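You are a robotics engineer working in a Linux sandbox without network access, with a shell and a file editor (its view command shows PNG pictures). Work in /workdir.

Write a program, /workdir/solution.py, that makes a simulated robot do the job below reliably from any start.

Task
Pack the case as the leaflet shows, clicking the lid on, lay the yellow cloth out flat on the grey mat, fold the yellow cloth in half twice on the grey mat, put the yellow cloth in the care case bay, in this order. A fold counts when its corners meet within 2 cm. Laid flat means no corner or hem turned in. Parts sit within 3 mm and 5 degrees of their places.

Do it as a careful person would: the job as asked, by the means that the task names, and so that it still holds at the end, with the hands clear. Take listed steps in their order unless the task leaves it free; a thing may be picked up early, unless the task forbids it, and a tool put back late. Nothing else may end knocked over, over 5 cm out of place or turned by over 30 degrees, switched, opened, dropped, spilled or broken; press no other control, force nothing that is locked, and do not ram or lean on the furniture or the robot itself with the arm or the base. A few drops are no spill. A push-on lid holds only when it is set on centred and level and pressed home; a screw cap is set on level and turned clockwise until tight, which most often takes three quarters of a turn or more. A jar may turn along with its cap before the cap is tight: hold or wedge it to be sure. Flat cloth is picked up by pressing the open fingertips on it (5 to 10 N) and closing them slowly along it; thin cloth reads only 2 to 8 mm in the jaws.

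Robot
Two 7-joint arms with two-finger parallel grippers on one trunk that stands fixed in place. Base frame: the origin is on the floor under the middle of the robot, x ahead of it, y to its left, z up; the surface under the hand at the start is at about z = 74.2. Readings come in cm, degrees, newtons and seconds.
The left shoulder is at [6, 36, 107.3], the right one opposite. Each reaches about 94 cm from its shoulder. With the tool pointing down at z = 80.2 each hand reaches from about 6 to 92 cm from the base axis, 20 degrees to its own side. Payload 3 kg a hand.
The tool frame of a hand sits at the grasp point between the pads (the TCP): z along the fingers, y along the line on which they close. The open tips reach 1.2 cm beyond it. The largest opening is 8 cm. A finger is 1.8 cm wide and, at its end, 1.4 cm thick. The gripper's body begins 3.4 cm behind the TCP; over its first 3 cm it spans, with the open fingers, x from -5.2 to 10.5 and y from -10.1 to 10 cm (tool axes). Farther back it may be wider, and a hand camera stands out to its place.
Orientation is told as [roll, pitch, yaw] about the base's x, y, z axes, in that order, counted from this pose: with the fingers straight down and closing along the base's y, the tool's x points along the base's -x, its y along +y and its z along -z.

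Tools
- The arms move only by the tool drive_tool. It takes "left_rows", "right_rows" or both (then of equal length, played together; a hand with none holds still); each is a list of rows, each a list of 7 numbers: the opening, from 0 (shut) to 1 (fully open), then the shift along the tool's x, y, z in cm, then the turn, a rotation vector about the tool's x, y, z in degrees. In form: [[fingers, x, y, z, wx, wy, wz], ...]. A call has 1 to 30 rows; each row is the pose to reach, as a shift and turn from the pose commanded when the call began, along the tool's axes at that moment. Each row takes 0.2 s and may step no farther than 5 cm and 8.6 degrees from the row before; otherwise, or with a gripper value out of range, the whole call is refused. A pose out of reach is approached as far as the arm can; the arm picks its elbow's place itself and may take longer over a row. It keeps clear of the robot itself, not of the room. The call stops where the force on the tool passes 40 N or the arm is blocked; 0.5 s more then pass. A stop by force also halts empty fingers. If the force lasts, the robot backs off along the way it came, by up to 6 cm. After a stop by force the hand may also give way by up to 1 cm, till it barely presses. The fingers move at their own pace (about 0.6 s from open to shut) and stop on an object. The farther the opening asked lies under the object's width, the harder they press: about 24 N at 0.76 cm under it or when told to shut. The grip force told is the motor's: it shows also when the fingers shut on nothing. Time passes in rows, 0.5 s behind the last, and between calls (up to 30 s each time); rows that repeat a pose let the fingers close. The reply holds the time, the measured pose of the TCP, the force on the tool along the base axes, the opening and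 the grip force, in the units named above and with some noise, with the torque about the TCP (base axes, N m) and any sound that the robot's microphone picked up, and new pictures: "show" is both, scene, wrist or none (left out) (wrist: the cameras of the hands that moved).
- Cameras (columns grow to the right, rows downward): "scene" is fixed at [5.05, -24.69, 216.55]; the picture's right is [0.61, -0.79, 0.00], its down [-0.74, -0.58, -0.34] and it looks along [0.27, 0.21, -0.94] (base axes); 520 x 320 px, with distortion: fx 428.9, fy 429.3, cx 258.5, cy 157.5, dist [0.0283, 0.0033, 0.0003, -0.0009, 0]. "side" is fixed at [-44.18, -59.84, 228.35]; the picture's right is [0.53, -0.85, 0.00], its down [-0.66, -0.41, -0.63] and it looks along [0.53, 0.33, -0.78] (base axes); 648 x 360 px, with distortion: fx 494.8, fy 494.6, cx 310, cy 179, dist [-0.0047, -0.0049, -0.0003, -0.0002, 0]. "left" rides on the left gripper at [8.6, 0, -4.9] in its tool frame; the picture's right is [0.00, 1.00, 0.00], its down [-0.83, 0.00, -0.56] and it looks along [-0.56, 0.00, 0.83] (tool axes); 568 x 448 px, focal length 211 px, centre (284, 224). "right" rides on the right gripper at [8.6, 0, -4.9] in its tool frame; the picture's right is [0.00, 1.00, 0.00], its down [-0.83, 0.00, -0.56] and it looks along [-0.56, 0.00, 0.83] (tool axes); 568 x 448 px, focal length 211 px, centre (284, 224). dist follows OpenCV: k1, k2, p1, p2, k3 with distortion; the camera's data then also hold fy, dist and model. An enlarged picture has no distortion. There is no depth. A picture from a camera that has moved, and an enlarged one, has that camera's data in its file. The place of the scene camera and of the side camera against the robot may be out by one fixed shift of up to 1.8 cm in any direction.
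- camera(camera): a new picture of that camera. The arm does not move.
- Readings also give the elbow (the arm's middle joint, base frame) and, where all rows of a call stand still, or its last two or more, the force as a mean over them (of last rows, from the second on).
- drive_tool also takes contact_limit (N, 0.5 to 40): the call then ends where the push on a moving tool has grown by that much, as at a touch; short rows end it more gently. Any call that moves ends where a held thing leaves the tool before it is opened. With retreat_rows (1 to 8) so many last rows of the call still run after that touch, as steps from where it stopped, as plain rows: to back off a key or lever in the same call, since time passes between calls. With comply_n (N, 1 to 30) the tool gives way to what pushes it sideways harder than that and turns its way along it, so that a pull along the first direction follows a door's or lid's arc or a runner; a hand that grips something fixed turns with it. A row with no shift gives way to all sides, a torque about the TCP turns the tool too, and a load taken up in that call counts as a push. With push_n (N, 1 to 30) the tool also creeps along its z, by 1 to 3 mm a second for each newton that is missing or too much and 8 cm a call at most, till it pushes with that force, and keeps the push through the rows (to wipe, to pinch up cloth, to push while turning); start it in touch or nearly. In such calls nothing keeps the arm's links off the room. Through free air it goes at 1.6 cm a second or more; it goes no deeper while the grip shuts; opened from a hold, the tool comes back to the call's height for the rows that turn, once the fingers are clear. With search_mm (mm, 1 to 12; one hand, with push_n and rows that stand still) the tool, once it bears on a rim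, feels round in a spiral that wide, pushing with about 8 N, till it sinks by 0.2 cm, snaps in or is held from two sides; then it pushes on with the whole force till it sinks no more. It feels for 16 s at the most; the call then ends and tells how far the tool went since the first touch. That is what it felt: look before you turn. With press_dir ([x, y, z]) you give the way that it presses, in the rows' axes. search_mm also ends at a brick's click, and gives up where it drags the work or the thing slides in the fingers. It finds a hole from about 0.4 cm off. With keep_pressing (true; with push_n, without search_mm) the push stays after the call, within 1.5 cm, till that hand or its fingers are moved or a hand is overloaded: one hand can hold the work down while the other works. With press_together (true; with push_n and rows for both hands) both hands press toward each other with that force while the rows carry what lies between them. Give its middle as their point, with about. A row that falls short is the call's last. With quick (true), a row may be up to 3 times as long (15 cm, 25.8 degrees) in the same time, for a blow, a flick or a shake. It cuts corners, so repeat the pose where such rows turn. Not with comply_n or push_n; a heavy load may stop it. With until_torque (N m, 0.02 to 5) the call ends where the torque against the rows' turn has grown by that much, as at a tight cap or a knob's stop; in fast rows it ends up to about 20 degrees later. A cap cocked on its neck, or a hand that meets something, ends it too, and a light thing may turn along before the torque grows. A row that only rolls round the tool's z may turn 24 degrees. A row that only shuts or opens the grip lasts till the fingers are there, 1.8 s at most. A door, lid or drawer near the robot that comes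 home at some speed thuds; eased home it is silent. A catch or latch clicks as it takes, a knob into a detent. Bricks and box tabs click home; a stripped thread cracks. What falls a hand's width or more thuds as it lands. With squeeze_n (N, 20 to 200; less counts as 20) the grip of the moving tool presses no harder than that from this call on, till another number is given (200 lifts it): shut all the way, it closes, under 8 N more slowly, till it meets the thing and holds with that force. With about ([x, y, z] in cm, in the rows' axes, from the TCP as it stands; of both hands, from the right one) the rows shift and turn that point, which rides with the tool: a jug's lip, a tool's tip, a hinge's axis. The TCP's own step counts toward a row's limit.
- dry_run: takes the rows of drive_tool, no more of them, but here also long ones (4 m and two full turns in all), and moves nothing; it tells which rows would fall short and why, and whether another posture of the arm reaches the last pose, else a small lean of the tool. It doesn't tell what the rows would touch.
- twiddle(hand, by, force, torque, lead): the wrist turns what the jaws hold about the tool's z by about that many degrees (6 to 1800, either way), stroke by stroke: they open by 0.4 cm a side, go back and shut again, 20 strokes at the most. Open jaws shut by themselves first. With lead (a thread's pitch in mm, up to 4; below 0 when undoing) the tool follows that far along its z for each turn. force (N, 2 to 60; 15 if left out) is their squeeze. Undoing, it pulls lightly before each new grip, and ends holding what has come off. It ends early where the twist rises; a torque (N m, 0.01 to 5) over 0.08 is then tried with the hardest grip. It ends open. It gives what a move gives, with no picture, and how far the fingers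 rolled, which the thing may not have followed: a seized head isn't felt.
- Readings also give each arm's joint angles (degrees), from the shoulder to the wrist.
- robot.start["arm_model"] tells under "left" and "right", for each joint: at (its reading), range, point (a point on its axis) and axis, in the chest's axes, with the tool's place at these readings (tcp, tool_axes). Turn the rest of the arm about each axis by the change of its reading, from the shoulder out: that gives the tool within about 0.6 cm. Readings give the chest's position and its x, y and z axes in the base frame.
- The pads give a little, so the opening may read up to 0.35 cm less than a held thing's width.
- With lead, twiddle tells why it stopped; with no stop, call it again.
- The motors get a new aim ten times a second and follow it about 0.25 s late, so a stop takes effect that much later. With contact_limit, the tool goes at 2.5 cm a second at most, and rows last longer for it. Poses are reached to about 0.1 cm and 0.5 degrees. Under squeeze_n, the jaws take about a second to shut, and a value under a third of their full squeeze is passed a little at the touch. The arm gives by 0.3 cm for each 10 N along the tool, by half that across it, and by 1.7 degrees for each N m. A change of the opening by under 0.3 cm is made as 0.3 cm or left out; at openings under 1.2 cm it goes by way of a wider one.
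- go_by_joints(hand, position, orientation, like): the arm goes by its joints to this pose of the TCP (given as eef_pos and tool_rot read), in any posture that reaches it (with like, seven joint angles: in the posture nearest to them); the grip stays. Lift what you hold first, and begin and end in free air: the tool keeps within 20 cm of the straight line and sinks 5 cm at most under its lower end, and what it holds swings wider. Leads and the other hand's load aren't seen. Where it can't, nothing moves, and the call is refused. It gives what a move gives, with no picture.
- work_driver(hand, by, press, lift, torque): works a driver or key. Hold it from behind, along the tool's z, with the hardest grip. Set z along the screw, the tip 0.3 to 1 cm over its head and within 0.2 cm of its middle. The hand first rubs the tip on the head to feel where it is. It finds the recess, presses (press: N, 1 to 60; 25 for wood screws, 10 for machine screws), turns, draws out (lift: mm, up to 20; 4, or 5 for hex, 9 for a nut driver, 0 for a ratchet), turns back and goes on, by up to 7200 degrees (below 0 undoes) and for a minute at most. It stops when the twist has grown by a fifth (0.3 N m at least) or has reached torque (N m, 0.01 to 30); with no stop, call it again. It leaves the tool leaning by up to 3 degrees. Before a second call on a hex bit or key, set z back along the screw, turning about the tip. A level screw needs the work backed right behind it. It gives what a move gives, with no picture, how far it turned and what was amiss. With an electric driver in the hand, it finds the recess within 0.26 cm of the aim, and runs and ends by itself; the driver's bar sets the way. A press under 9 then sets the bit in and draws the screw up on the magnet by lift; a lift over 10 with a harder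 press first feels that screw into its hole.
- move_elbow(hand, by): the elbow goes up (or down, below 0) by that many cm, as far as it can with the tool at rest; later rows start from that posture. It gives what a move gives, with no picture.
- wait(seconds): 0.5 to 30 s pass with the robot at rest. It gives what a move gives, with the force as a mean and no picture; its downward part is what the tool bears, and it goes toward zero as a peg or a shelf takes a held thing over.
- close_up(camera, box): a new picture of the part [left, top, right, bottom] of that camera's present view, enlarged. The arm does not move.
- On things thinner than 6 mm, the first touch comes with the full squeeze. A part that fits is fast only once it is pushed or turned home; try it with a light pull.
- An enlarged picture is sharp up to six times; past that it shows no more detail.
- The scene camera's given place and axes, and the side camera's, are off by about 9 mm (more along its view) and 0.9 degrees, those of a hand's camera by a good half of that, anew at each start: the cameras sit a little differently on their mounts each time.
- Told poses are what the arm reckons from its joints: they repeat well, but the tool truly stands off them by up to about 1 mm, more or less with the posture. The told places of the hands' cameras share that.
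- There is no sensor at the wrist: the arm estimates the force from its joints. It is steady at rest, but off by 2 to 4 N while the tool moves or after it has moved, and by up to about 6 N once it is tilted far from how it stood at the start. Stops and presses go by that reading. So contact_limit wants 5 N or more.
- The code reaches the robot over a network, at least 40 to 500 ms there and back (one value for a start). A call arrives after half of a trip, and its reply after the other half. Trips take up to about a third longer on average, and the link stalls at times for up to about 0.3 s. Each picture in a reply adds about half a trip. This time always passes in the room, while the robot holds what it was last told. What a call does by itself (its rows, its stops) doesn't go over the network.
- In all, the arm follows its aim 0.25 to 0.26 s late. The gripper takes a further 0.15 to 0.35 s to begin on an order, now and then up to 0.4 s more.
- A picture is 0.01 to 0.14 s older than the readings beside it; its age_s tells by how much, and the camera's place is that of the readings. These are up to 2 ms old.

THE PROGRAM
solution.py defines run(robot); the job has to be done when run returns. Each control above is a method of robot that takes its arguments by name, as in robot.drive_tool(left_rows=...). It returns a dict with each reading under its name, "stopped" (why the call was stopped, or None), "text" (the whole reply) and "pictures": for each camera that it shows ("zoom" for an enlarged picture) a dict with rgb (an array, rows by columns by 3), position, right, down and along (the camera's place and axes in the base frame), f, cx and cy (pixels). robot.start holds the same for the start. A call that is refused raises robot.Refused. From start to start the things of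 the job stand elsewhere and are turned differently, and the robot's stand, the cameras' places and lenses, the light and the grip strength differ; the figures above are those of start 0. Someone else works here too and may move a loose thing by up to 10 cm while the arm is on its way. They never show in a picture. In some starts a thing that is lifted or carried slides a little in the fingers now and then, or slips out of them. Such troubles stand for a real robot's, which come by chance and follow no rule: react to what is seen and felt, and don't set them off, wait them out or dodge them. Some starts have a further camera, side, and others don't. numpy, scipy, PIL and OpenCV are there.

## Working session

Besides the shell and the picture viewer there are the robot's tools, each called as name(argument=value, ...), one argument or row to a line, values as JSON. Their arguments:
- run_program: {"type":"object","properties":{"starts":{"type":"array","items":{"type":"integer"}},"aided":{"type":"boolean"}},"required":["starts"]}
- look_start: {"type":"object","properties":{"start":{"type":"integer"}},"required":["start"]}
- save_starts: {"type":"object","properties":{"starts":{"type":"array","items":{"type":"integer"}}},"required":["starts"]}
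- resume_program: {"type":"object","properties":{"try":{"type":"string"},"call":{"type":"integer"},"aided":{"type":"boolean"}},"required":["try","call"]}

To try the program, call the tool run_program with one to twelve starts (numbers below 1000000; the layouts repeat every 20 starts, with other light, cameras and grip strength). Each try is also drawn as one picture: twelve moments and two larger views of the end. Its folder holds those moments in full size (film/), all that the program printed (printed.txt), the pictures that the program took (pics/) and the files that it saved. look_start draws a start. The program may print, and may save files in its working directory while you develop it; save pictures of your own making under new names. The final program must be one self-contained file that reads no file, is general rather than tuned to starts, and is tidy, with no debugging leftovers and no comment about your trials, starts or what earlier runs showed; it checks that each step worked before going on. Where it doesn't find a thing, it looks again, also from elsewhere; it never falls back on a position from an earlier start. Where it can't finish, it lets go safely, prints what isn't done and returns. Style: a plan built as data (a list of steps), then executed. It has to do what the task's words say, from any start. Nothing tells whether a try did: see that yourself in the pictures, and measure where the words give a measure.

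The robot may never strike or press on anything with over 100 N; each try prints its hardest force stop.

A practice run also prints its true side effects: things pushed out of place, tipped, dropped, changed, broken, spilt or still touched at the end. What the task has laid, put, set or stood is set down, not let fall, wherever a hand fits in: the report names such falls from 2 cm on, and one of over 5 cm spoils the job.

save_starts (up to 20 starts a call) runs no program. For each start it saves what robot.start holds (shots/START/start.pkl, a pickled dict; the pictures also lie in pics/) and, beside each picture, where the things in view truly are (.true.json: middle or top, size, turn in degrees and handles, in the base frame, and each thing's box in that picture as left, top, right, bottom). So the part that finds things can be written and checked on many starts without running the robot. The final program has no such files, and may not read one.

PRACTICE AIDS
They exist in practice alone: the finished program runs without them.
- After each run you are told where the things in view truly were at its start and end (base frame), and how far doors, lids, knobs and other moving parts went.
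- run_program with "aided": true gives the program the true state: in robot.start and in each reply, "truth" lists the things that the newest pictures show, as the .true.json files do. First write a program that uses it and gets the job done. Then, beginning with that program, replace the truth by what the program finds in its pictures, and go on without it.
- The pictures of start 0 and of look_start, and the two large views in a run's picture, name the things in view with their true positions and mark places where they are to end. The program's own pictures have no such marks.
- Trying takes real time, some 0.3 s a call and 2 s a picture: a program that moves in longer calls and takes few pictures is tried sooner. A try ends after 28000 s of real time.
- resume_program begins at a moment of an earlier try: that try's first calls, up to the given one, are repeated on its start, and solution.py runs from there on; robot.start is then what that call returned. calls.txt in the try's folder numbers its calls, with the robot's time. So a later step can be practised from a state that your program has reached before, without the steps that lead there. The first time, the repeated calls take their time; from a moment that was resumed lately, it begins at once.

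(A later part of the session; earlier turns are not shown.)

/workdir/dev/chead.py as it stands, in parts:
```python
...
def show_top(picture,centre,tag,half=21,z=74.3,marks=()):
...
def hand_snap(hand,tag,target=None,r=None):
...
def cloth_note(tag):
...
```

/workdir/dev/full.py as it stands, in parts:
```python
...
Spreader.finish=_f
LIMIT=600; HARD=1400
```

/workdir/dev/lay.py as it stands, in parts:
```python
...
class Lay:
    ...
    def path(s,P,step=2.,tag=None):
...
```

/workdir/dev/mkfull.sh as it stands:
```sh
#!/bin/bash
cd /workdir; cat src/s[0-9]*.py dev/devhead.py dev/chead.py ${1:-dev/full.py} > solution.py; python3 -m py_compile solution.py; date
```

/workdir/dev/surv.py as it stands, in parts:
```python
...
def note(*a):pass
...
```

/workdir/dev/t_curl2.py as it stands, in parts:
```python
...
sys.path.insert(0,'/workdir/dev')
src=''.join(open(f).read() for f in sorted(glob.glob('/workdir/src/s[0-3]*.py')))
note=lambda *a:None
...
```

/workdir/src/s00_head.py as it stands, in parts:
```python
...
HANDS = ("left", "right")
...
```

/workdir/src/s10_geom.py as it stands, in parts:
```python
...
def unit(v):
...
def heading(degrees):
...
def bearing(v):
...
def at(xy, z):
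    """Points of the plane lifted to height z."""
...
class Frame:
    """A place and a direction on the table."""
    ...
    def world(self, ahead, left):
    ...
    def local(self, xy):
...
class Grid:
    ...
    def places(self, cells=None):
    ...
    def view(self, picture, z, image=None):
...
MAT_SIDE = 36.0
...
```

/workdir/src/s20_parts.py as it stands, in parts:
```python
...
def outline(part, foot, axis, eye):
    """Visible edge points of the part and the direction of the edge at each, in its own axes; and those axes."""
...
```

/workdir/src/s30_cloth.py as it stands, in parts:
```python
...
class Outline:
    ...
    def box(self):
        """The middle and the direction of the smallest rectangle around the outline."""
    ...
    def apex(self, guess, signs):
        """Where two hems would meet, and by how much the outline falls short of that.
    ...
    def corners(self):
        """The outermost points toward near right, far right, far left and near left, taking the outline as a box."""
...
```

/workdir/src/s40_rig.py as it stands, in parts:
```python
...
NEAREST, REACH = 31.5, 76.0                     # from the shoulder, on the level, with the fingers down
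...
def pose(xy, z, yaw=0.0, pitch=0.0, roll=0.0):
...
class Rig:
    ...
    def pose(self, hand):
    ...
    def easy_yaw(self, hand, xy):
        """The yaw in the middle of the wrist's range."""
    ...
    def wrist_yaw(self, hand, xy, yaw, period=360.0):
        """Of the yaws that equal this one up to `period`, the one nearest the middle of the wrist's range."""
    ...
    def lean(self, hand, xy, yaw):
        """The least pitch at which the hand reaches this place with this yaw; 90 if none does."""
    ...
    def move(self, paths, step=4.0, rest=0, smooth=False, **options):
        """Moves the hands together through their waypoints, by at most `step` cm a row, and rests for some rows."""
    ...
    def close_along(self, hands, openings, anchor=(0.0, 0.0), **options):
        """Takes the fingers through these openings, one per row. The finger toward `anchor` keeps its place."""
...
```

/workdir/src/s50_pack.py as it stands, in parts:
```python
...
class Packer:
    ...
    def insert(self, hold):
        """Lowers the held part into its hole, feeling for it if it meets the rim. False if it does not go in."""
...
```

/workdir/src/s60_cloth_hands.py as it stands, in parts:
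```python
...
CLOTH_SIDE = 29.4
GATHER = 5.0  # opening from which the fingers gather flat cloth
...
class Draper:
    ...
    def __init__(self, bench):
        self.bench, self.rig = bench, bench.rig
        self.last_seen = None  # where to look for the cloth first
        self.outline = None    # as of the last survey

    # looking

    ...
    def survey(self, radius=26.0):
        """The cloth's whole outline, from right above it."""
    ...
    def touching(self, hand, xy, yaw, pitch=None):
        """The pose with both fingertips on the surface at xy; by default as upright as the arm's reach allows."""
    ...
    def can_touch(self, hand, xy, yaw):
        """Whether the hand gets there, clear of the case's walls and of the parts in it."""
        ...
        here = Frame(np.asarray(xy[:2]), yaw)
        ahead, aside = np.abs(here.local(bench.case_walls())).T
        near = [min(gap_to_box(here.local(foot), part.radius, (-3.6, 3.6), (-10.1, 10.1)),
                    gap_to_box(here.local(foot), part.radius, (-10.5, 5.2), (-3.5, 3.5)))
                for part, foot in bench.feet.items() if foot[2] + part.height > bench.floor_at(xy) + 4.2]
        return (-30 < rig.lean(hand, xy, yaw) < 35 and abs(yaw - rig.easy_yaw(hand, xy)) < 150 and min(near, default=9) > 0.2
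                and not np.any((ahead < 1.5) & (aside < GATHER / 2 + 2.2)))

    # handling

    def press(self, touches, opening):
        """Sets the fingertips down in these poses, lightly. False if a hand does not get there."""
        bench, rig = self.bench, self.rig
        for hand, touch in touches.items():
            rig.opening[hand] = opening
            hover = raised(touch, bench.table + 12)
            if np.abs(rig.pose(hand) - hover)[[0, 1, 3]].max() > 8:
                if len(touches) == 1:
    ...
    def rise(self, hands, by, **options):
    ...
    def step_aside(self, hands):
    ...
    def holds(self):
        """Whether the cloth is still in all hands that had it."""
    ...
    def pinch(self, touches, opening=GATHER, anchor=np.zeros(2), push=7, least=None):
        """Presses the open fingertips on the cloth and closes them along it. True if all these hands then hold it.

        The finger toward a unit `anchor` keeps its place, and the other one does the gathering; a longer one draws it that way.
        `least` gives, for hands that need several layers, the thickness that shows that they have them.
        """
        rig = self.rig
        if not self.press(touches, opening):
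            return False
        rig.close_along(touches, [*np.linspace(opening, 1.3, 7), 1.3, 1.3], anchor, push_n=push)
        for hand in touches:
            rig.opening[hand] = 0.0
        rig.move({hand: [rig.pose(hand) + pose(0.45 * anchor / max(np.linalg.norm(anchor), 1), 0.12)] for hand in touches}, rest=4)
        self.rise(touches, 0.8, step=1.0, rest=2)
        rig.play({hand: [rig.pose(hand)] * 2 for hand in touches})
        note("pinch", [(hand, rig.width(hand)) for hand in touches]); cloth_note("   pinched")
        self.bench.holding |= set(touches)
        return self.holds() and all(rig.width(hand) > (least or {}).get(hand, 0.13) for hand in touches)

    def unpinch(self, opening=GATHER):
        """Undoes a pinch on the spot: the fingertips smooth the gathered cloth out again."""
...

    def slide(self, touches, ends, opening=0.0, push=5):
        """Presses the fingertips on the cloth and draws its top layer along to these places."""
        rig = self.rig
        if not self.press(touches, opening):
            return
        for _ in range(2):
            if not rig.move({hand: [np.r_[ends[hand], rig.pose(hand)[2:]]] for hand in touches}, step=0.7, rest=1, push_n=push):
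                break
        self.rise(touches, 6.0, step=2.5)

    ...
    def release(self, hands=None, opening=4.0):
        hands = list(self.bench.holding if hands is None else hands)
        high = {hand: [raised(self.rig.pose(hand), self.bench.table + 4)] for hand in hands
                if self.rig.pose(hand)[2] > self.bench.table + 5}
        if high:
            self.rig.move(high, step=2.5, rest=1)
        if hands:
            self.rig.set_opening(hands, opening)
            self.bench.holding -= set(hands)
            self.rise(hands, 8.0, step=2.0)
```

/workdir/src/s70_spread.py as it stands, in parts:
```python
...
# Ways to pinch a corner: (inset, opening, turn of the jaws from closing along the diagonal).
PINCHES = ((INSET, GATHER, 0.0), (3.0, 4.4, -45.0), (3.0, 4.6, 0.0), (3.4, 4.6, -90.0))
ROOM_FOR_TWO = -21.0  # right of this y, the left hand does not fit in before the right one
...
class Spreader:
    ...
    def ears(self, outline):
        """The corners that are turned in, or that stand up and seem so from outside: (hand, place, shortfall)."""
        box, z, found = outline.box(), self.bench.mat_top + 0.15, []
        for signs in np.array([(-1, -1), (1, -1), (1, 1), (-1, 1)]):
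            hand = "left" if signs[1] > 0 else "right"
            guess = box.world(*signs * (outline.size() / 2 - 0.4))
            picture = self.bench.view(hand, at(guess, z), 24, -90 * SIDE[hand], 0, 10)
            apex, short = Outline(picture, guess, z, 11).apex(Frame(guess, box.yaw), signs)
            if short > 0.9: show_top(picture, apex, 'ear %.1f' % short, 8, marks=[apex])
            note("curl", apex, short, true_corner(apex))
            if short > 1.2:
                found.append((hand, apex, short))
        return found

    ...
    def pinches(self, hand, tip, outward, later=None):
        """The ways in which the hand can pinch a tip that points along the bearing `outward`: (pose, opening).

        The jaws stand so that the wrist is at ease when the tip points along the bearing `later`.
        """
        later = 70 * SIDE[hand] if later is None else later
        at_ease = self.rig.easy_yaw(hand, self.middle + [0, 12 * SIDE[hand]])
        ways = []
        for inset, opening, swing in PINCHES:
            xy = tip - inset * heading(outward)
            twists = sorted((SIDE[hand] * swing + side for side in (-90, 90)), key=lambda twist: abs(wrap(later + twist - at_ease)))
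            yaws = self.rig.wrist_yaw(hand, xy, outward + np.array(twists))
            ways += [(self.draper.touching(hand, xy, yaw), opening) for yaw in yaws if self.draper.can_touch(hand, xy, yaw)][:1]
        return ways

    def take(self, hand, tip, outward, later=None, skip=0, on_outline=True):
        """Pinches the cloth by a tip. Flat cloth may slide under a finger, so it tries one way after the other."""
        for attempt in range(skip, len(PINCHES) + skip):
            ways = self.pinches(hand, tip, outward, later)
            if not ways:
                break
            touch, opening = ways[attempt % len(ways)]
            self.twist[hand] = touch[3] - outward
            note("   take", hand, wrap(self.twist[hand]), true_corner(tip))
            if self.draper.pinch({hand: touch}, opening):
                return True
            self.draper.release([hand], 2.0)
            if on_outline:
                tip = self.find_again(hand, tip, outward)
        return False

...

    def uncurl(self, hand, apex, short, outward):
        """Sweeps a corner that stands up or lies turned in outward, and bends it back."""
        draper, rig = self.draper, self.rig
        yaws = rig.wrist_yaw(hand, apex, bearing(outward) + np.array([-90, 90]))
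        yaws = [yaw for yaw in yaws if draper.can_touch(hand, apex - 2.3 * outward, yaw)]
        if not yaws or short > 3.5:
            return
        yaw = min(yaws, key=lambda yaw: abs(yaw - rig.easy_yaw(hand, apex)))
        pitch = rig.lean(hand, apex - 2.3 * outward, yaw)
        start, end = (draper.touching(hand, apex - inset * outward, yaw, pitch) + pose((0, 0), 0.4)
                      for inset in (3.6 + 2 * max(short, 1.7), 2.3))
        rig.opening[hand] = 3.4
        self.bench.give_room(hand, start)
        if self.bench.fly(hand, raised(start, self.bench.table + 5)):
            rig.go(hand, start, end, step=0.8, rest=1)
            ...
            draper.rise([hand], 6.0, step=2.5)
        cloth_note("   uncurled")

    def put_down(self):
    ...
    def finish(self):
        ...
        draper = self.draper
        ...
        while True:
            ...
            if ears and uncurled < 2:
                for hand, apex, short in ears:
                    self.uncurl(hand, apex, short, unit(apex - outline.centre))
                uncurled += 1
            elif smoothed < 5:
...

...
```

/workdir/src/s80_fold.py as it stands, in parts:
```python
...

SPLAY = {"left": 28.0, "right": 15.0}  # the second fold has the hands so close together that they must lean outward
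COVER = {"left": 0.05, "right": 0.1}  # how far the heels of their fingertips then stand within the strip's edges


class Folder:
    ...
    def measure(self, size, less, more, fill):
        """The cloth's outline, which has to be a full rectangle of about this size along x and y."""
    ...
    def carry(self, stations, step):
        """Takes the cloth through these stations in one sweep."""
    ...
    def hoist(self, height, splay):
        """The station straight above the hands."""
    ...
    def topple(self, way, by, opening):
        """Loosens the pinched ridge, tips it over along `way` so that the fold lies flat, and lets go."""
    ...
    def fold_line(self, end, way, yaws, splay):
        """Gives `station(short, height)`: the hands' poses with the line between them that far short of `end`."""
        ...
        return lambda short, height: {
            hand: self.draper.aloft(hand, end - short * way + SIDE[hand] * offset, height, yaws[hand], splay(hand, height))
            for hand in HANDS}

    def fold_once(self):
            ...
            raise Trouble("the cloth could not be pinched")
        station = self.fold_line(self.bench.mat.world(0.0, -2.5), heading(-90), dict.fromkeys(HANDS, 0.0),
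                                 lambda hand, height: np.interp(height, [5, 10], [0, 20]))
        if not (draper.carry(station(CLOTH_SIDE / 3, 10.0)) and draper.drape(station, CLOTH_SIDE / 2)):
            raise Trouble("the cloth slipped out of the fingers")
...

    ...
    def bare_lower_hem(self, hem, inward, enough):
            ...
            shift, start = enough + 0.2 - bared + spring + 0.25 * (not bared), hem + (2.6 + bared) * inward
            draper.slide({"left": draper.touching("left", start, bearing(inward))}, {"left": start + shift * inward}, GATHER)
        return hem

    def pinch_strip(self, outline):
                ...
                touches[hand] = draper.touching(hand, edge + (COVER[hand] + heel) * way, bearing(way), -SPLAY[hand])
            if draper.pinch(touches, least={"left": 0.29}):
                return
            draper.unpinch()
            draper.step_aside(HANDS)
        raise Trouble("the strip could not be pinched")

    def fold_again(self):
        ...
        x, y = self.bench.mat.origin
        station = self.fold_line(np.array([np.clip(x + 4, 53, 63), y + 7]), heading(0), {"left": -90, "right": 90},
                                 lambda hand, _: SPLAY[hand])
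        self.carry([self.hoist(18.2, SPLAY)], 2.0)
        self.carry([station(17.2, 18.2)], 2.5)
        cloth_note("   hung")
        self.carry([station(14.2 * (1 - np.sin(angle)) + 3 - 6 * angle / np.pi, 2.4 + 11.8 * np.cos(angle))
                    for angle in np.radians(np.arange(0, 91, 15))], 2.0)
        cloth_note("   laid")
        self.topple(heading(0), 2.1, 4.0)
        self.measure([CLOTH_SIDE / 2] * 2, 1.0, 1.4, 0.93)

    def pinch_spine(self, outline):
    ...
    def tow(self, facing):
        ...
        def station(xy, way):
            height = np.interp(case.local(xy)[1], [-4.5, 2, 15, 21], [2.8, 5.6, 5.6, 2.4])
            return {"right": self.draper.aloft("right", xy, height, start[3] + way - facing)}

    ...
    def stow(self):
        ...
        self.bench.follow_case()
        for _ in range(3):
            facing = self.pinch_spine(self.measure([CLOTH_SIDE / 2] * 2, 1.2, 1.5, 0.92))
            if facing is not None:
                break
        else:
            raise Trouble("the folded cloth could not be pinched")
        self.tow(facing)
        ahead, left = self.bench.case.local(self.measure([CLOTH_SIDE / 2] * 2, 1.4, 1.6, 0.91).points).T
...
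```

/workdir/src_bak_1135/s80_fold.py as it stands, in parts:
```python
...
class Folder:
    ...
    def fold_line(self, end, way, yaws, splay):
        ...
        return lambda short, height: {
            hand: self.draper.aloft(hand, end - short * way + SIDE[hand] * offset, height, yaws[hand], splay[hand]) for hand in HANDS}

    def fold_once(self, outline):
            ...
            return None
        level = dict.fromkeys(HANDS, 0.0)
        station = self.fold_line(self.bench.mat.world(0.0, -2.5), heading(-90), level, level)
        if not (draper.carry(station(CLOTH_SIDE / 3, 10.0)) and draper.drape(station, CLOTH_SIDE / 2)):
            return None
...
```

View /workdir/runs/098_start41/shots.png

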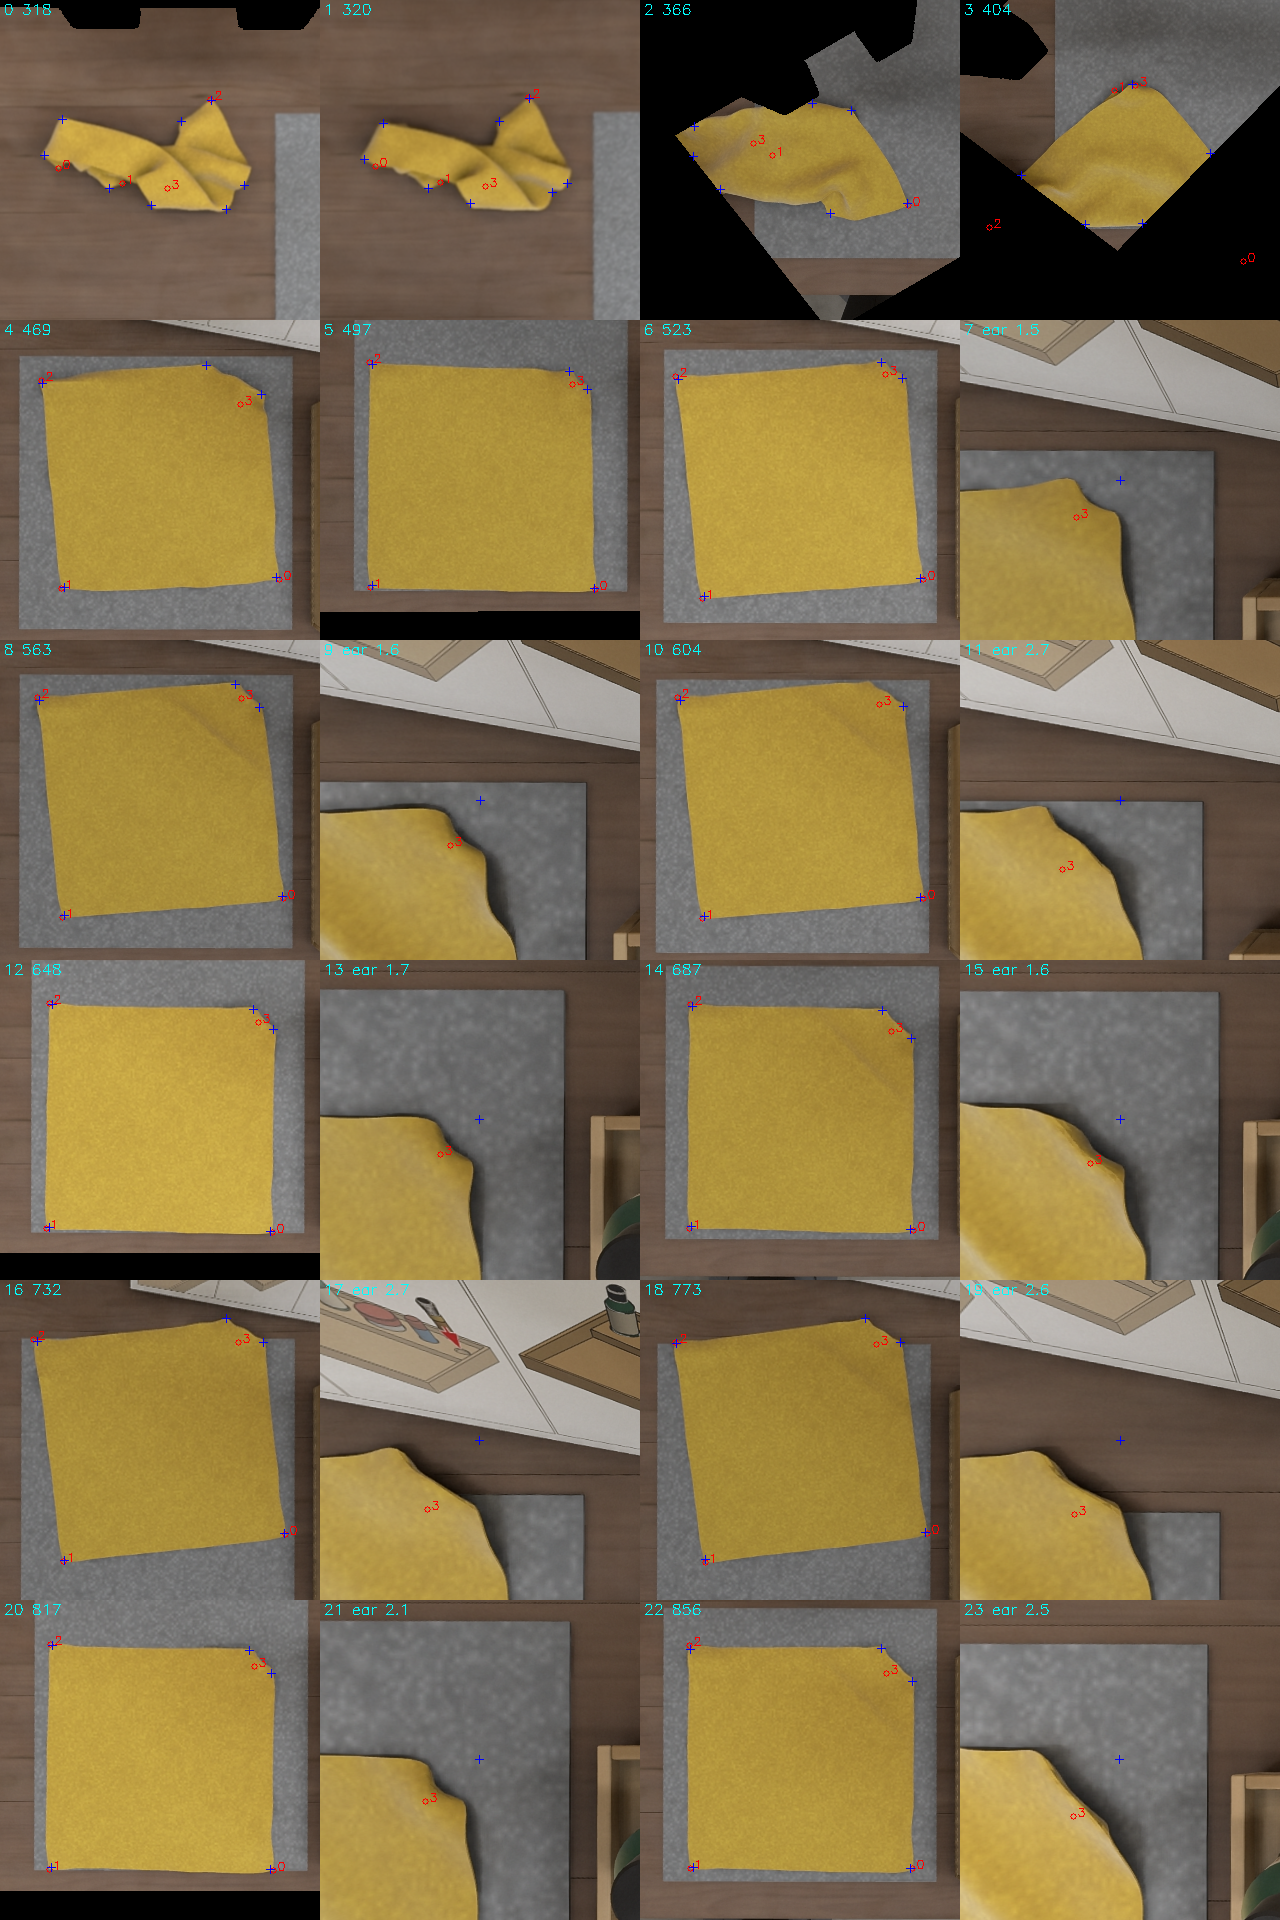

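```bash
cd /workdir; python3 - <<'E'
import re,glob,ast,numpy as np
for f in sorted(glob.glob('runs/098_*/log.txt')+glob.glob('runs/08[56]_*/log.txt')):
    C=None; out=[]
    for l in open(f):
        m=re.search(r'spread (\[\[.*\]\])',l)
        if m: C=np.array(ast.literal_eval(m.group(1)))
        m=re.search(r'curl \[ *([-\d.]+) +([-\d.]+) *\] ([-\d.]+) true (\d) ([\d.]+)',l)
        if m and float(m.group(3))>1.2: out.append('c%s s%.1f d%s z%.1f'%(m.group(4),float(m.group(3)),m.group(5),C[int(m.group(4)),2]))
    if out: print(f[5:16],' | '.join(out))
E
grep -n 'towed' -B1 runs/098_start57/log.txt | head -3 | cut -c1-100; python3 - <<'E'
import cv2
im=cv2.imread('/workdir/runs/098_start57/film/09_935s.png'); print(im.shape); cv2.imwrite('/workdir/v/s.png',im)
E
```

```text
098_start41 c3 s1.5 d2.9 z0.1 | c3 s1.6 d2.7 z0.1 | c3 s2.7 d4.3 z0.4 | c3 s1.7 d2.6 z0.1 | c3 s1.6 d2.6 z0.1 | c3 s2.7 d4.2 z0.4 | c3 s2.6 d4.4 z0.1 | c3 s2.1 d3.4 z0.1 | c3 s2.5 d3.7 z0.1
098_start42 c3 s1.5 d2.6 z0.1 | c3 s2.1 d2.1 z0.1 | c3 s2.1 d2.0 z0.1 | c3 s1.4 d2.2 z0.1 | c3 s2.0 d2.0 z0.1 | c3 s1.6 d1.5 z0.1 | c3 s1.7 d1.7 z0.1
098_start43 c3 s1.3 d0.6 z1.3
098_start46 c3 s1.7 d2.6 z0.1 | c1 s1.9 d3.7 z0.1 | c3 s2.2 d3.0 z0.1 | c1 s2.9 d4.5 z0.1 | c3 s3.4 d2.4 z0.1 | c1 s1.6 d2.7 z-0.1 | c3 s1.8 d3.1 z0.1 | c3 s2.7 d2.8 z-0.1
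098_start52 c1 s2.2 d4.5 z0.2 | c1 s3.3 d3.6 z0.1 | c1 s3.0 d2.8 z0.1
215- 914.6 1762    pinched [[48.2,-7.1,0.4],[49.5,-6.6,0.3],[50.1,-6.0,0.1],[48.3,-7.4,0.3]] 0.24 3.
216: 922.2 1798    towed [[75.9,-14.8,0.5],[75.2,-16.4,0.2],[75.1,-16.3,0.1],[75.6,-14.5,0.4]] 0.24 
217: 927.0 1823    towed [[63.5,-17.6,0.7],[63.3,-20.2,0.4],[63.9,-19.1,0.1],[63.1,-17.3,0.6]] 0.23 
(400, 640, 3)
```

View /workdir/v/s.png

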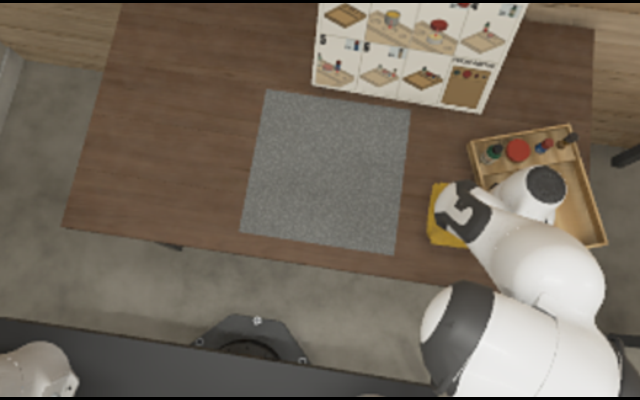

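```bash
cd /workdir; cat dev/sub.py; grep -n 'class Frame' -A22 src/s10_geom.py; python3 - <<'E'
import re
def sub(f,*pairs):
    p='/workdir/src/'+f; s=open(p).read()
    for a,b in pairs:
        assert s.count(a)==1,(f,a,s.count(a)); s=s.replace(a,b)
    open(p,'w').write(s)
sub('s60_cloth_hands.py',
('''        self.outline = None    # as of the last survey
''','''        self.outline = None    # as of the last survey
        self.slack = 0.0       # how much closer together than planned the hands carry it, after it was drawn taut
'''),
('''    # handling
''','''    def straddles(self, touch, opening):
        """Whether the edge of the mat runs between the fingers, where they would snag on it."""
        tips = Frame(touch[:2], touch[3]).world(np.array([-0.9, 0.9, -0.9, 0.9]), (opening / 2 + 1.4) * np.array([-1, -1, 1, 1]))
        return len(set(np.abs(self.bench.mat.local(tips)).max(1) < MAT_SIDE / 2)) > 1

    # handling
'''),
("rig.close_along(touches, [*np.linspace(opening, 1.3, 7), 1.3, 1.3], anchor, push_n=push)",
 "rig.close_along(touches, [*np.linspace(opening, 1.3, max(7, int(1.5 * opening))), 1.3, 1.3], anchor, push_n=push)\n        dev_gathered(self, touches, opening)"),
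('''    def slide(self, touches, ends, opening=0.0, push=5):
        """Presses the fingertips on the cloth and draws its top layer along to these places."""
        rig = self.rig
        if not self.press(touches, opening):
            return
        for _ in range(2):
            if not rig.move({hand: [np.r_[ends[hand], rig.pose(hand)[2:]]] for hand in touches}, step=0.7, rest=1, push_n=push):
                break
''','''    def slide(self, touches, *strokes, opening=0.0):
        """Presses the fingertips on the cloth and draws its top layer along; each stroke gives the places to go to."""
        rig = self.rig
        if not self.press(touches, opening):
            return
        for ends in strokes:
            for _ in range(2):
                if not rig.move({hand: [np.r_[ends[hand], rig.pose(hand)[2:]]] for hand in touches}, step=0.7, rest=1, push_n=5):
                    break
'''),
('''            for _ in range(3):
                stopped = self.rig.move({hand: [place] for hand, place in station.items()}, step=step, smooth=True, rest=1)
                if not self.holds():
                    return False
                if not stopped:
                    break
''','''            middle = np.mean(list(station.values()), 0)
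            for _ in range(3):
                paths = {hand: [place + pose(self.slack / 2 * unit((middle - place)[:2]), 0.0) if len(station) > 1 else place]
                         for hand, place in station.items()}
                stopped = self.rig.move(paths, step=step, smooth=True, rest=1)
                if not self.holds():
                    return False
                if not stopped:
                    break
                self.slack += 2.0 * ("force" in stopped)
'''),
('''            self.bench.holding -= set(hands)
            self.rise(hands, 8.0, step=2.0)
''','''            self.bench.holding -= set(hands)
            self.rise(hands, 8.0, step=2.0)
        self.slack = 0.0
'''))
sub('s70_spread.py',
("(3.0, 4.6, 0.0), (3.4, 4.6, -90.0))","(3.0, 4.6, 0.0), (3.4, 4.6, -90.0), (3.0, 4.4, 45.0))"),
('''for yaw in yaws if self.draper.can_touch(hand, xy, yaw)][:1]
        return ways
''','''for yaw in yaws if self.draper.can_touch(hand, xy, yaw)][:1]
        return [way for way in ways if not self.draper.straddles(*way)] or ways
'''),
("for attempt in range(skip, len(PINCHES) + skip):","for attempt in range(skip, 4 + skip):"),
('''        """The corners that are turned in, or that stand up and seem so from outside: (hand, place, shortfall)."""
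''','''        """The corners that fall short as seen from outside: (hand, place, shortfall, whether it does so from above too)."""
'''),
("found.append((hand, apex, short))","found.append((hand, apex, short, outline.apex(Frame(guess, box.yaw), signs)[1] > 0.8))"),
('''    def uncurl(self, hand, apex, short, outward):
        """Sweeps a corner that stands up or lies turned in outward, and bends it back."""
        draper, rig = self.draper, self.rig
        yaws = rig.wrist_yaw(hand, apex, bearing(outward) + np.array([-90, 90]))
        yaws = [yaw for yaw in yaws if draper.can_touch(hand, apex - 2.3 * outward, yaw)]
        if not yaws or short > 3.5:
            return
        yaw = min(yaws, key=lambda yaw: abs(yaw - rig.easy_yaw(hand, apex)))
        pitch = rig.lean(hand, apex - 2.3 * outward, yaw)
''','''    def mend(self, hand, apex, short, tucked, outward):
        """Opens out a corner, with the jaws in line with its diagonal."""
        rig, spot = self.rig, apex - 1.5 * outward
        yaws = [yaw for yaw in rig.wrist_yaw(hand, apex, bearing(outward) + np.array([-90, 90])) if self.draper.can_touch(hand, spot, yaw)]
        if yaws and short < 4.5:
            yaw = min(yaws, key=lambda yaw: abs(yaw - rig.easy_yaw(hand, apex)))
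            (self.untuck if tucked else self.uncurl)(hand, apex, short, outward, yaw, rig.lean(hand, spot, yaw))
        cloth_note("   mended %s" % tucked)

    def untuck(self, hand, apex, short, outward, yaw, pitch):
        """Rubs a corner that is tucked under inward, so that the mat holds its tip back and it unrolls, and out again."""
        start = apex - (short - 0.3) * outward
        self.draper.slide({hand: self.draper.touching(hand, start, yaw, pitch)},
                          {hand: start - (2 * short + 1.5) * outward}, {hand: start})

    def uncurl(self, hand, apex, short, outward, yaw, pitch):
        """Sweeps a corner that stands up outward, and bends it back."""
        draper, rig = self.draper, self.rig
'''),
('''        cloth_note("   uncurled")
''',''),
('''                for hand, apex, short in ears:
                    self.uncurl(hand, apex, short, unit(apex - outline.centre))
''','''                for hand, apex, short, tucked in ears:
                    self.mend(hand, apex, short, tucked, unit(apex - outline.centre))
'''))
sub('s80_fold.py',
('''SPLAY = {"left": 28.0, "right": 15.0}  # the second fold has the hands so close together that they must lean outward
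COVER = {"left": 0.05, "right": 0.1}  # how far the heels of their fingertips then stand within the strip's edges
''','''SPLAY = {"left": 28.0, "right": 8.0}    # for the second fold the hands lean outward, and press with the heels of their fingertips
COVER = {"left": 0.05, "right": -0.8}   # how far these stand within the strip's edges; the folded edge spreads when pressed
WIDE_GATHER = 7.0                       # two layers are stiffer than one, and need more room to buckle
'''),
("yaws[hand], splay(hand, height))\n            for hand in HANDS}","yaws[hand], splay[hand])\n            for hand in HANDS}"),
('''        station = self.fold_line(self.bench.mat.world(0.0, -2.5), heading(-90), dict.fromkeys(HANDS, 0.0),
                                 lambda hand, height: np.interp(height, [5, 10], [0, 20]))
''','''        level = dict.fromkeys(HANDS, 0.0)
        station = self.fold_line(self.bench.mat.world(0.0, -2.5), heading(-90), level, level)
'''),
('{"left": start + shift * inward}, GATHER)','{"left": start + shift * inward}, opening=GATHER)'),
('''            if draper.pinch(touches, least={"left": 0.29}):
                return
            draper.unpinch()
''','''            if draper.pinch(touches, WIDE_GATHER, push=8, least={"left": 0.26}):
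                return
            draper.unpinch(WIDE_GATHER)
'''),
('''        station = self.fold_line(np.array([np.clip(x + 4, 53, 63), y + 7]), heading(0), {"left": -90, "right": 90},
                                 lambda hand, _: SPLAY[hand])
        self.carry([self.hoist(18.2, SPLAY)], 2.0)
        self.carry([station(17.2, 18.2)], 2.5)
        cloth_note("   hung")
        self.carry([station(14.2 * (1 - np.sin(angle)) + 3 - 6 * angle / np.pi, 2.4 + 11.8 * np.cos(angle))
                    for angle in np.radians(np.arange(0, 91, 15))], 2.0)
        cloth_note("   laid")
        self.topple(heading(0), 2.1, 4.0)
        self.measure([CLOTH_SIDE / 2] * 2, 1.0, 1.4, 0.93)
''','''        ahead, aside = self.rig.shoulder["right"]
        farthest = ahead + np.sqrt((REACH - 1.5) ** 2 - (y + 7 - aside) ** 2) - 3.0
        station = self.fold_line(np.array([min(x + 12, farthest), y + 7]), heading(0), {"left": -90, "right": 90}, SPLAY)
        hang, drag = 13.2, 8.0
        self.carry([self.hoist(hang + 4, SPLAY)], 2.0)
        self.carry([station(hang + drag, hang + 4)], 2.5)
        cloth_note("   hung")
        self.carry([station(hang * (1 - np.sin(angle)) + drag * (1 - 2 * angle / np.pi), 2.4 + (hang - 2.4) * np.cos(angle))
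                    for angle in np.radians(np.arange(0, 91, 15))], 2.0)
        cloth_note("   laid")
        self.topple(heading(0), 3.0, 4.0)
        dev_packet(self)
        self.measure([CLOTH_SIDE / 2] * 2, 1.0, 1.4, 0.93)
'''),
("[-4.5, 2, 15, 21], [2.8, 5.6, 5.6, 2.4])","[-4.5, 2, 8, 15, 23], [2.8, 5.6, 7.5, 7.5, 2.4])"),
)
s=open('/workdir/dev/chead.py').read()
s+='''
def dev_gathered(dr,touches,opening):
    if opening>6:
        for h in HANDS: hand_snap(h,h+' gathered',dr.rig.pose(h)[:3]-[0,0,.6],5)
def dev_packet(f):
    f.draper.step_aside(HANDS); o=f.draper.survey(13); c=o.corners()[3].xy+[2,-2]
    p=f.bench.view('left',at(c,f.bench.mat_top),13,-45,10,7,straight_down=True); note('OPEN CORNER'); show_top(p,c,'corner',6,74.5)
'''
open('/workdir/dev/chead.py','w').write(s)
E
sed -i 's/LIMIT=600; HARD=1400/LIMIT=600; HARD=1250/' dev/full.py; dev/mkfull.sh; python3 dev/mock.py '[(46,-18),(61,2),(66,-4)]' x 2>&1 | tail -30
```

```text
def sub(p,pairs):
    s=open(p).read()
    for a,b in pairs:
        if isinstance(a,tuple):
            assert s.count(a[0])==1,(p,a[0],s.count(a[0]))
            i=s.index(a[0]); j=s.index(a[1],i+1) if a[1] else len(s); s=s[:i]+b+s[j:]
        else:
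            assert s.count(a)==1,(p,a,s.count(a))
            s=s.replace(a,b)
    open(p,'w').write(s)
40:class Frame:
41-    """A place and a direction on the table."""
42-    origin: np.ndarray
43-    yaw: float
44-
45-    def world(self, ahead, left):
46-        return self.origin + np.multiply.outer(ahead, heading(self.yaw)) + np.multiply.outer(left, heading(self.yaw + 90))
47-
48-    def local(self, xy):
49-        d = np.asarray(xy, float)[..., :2] - self.origin
50-        return np.stack([d @ heading(self.yaw), d @ heading(self.yaw + 90)], -1)
51-
52-
53-class Picture:
54-    """A hand camera's picture.
55-
56-    `mount` corrects the told camera pose by a shift and a turn in camera axes.
57-    `grey` is the mat's colour in this camera and sets the white balance.
58-    """
59-
60-    def __init__(self, data, mount=np.zeros(6), grey=np.full(3, 120.0)):
61-        self.rgb = np.asarray(data["rgb"], np.float32) * (120 / grey).astype(np.float32)
62-        self.f, self.centre = float(data["f"]), np.array([data["cx"], data["cy"]], float) - 0.5
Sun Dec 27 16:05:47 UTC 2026
(46, -18) False [(np.float64(0.3), -1, 90, True), (np.float64(1.0), 1, 0, True), (np.float64(1.7), 1, 109, np.False_), (np.float64(2.5), -1, 0, True)]
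True
True
False
True
ok 757.6999999999998
(61, 2) False [(np.float64(0.3), -1, 90, True), (np.float64(0.8), 1, 0, True), (np.float64(1.7), 1, 109, np.False_), (np.float64(2.6), -1, 0, True)]
True
True
False
True
ok 755.5999999999999
(66, -4) False [(np.float64(0.3), -1, 90, True), (np.float64(0.8), 1, 0, True), (np.float64(1.7), 1, 110, np.False_), (np.float64(2.7), -1, 0, True)]
True
True
False
True
ok 759.1999999999998
```

```bash
cd /workdir; python3 - <<'E'
import sys; sys.path.insert(0,'dev')
from sub import sub
sub('src/s80_fold.py',[('''        farthest = ahead + np.sqrt((REACH - 1.5) ** 2 - (y + 7 - aside) ** 2) - 3.0
        station = self.fold_line(np.array([min(x + 12, farthest), y + 7]), heading(0), {"left": -90, "right": 90}, SPLAY)
        hang, drag = 13.2, 8.0
''','''        end = np.clip(x + 4, 52, ahead + np.sqrt((REACH - 1.5) ** 2 - (y + 7 - aside) ** 2) - 3.0)
        station = self.fold_line(np.array([end, y + 7]), heading(0), {"left": -90, "right": 90}, SPLAY)
        hang, drag = 13.2, min(8.0, end - 47)
''')])
E
dev/mkfull.sh; python3 dev/mock.py '[(46,-18),(61,2)]' x 2>&1 | tail -3
```

```text
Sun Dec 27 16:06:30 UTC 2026
False
True
ok 755.5999999999999
```

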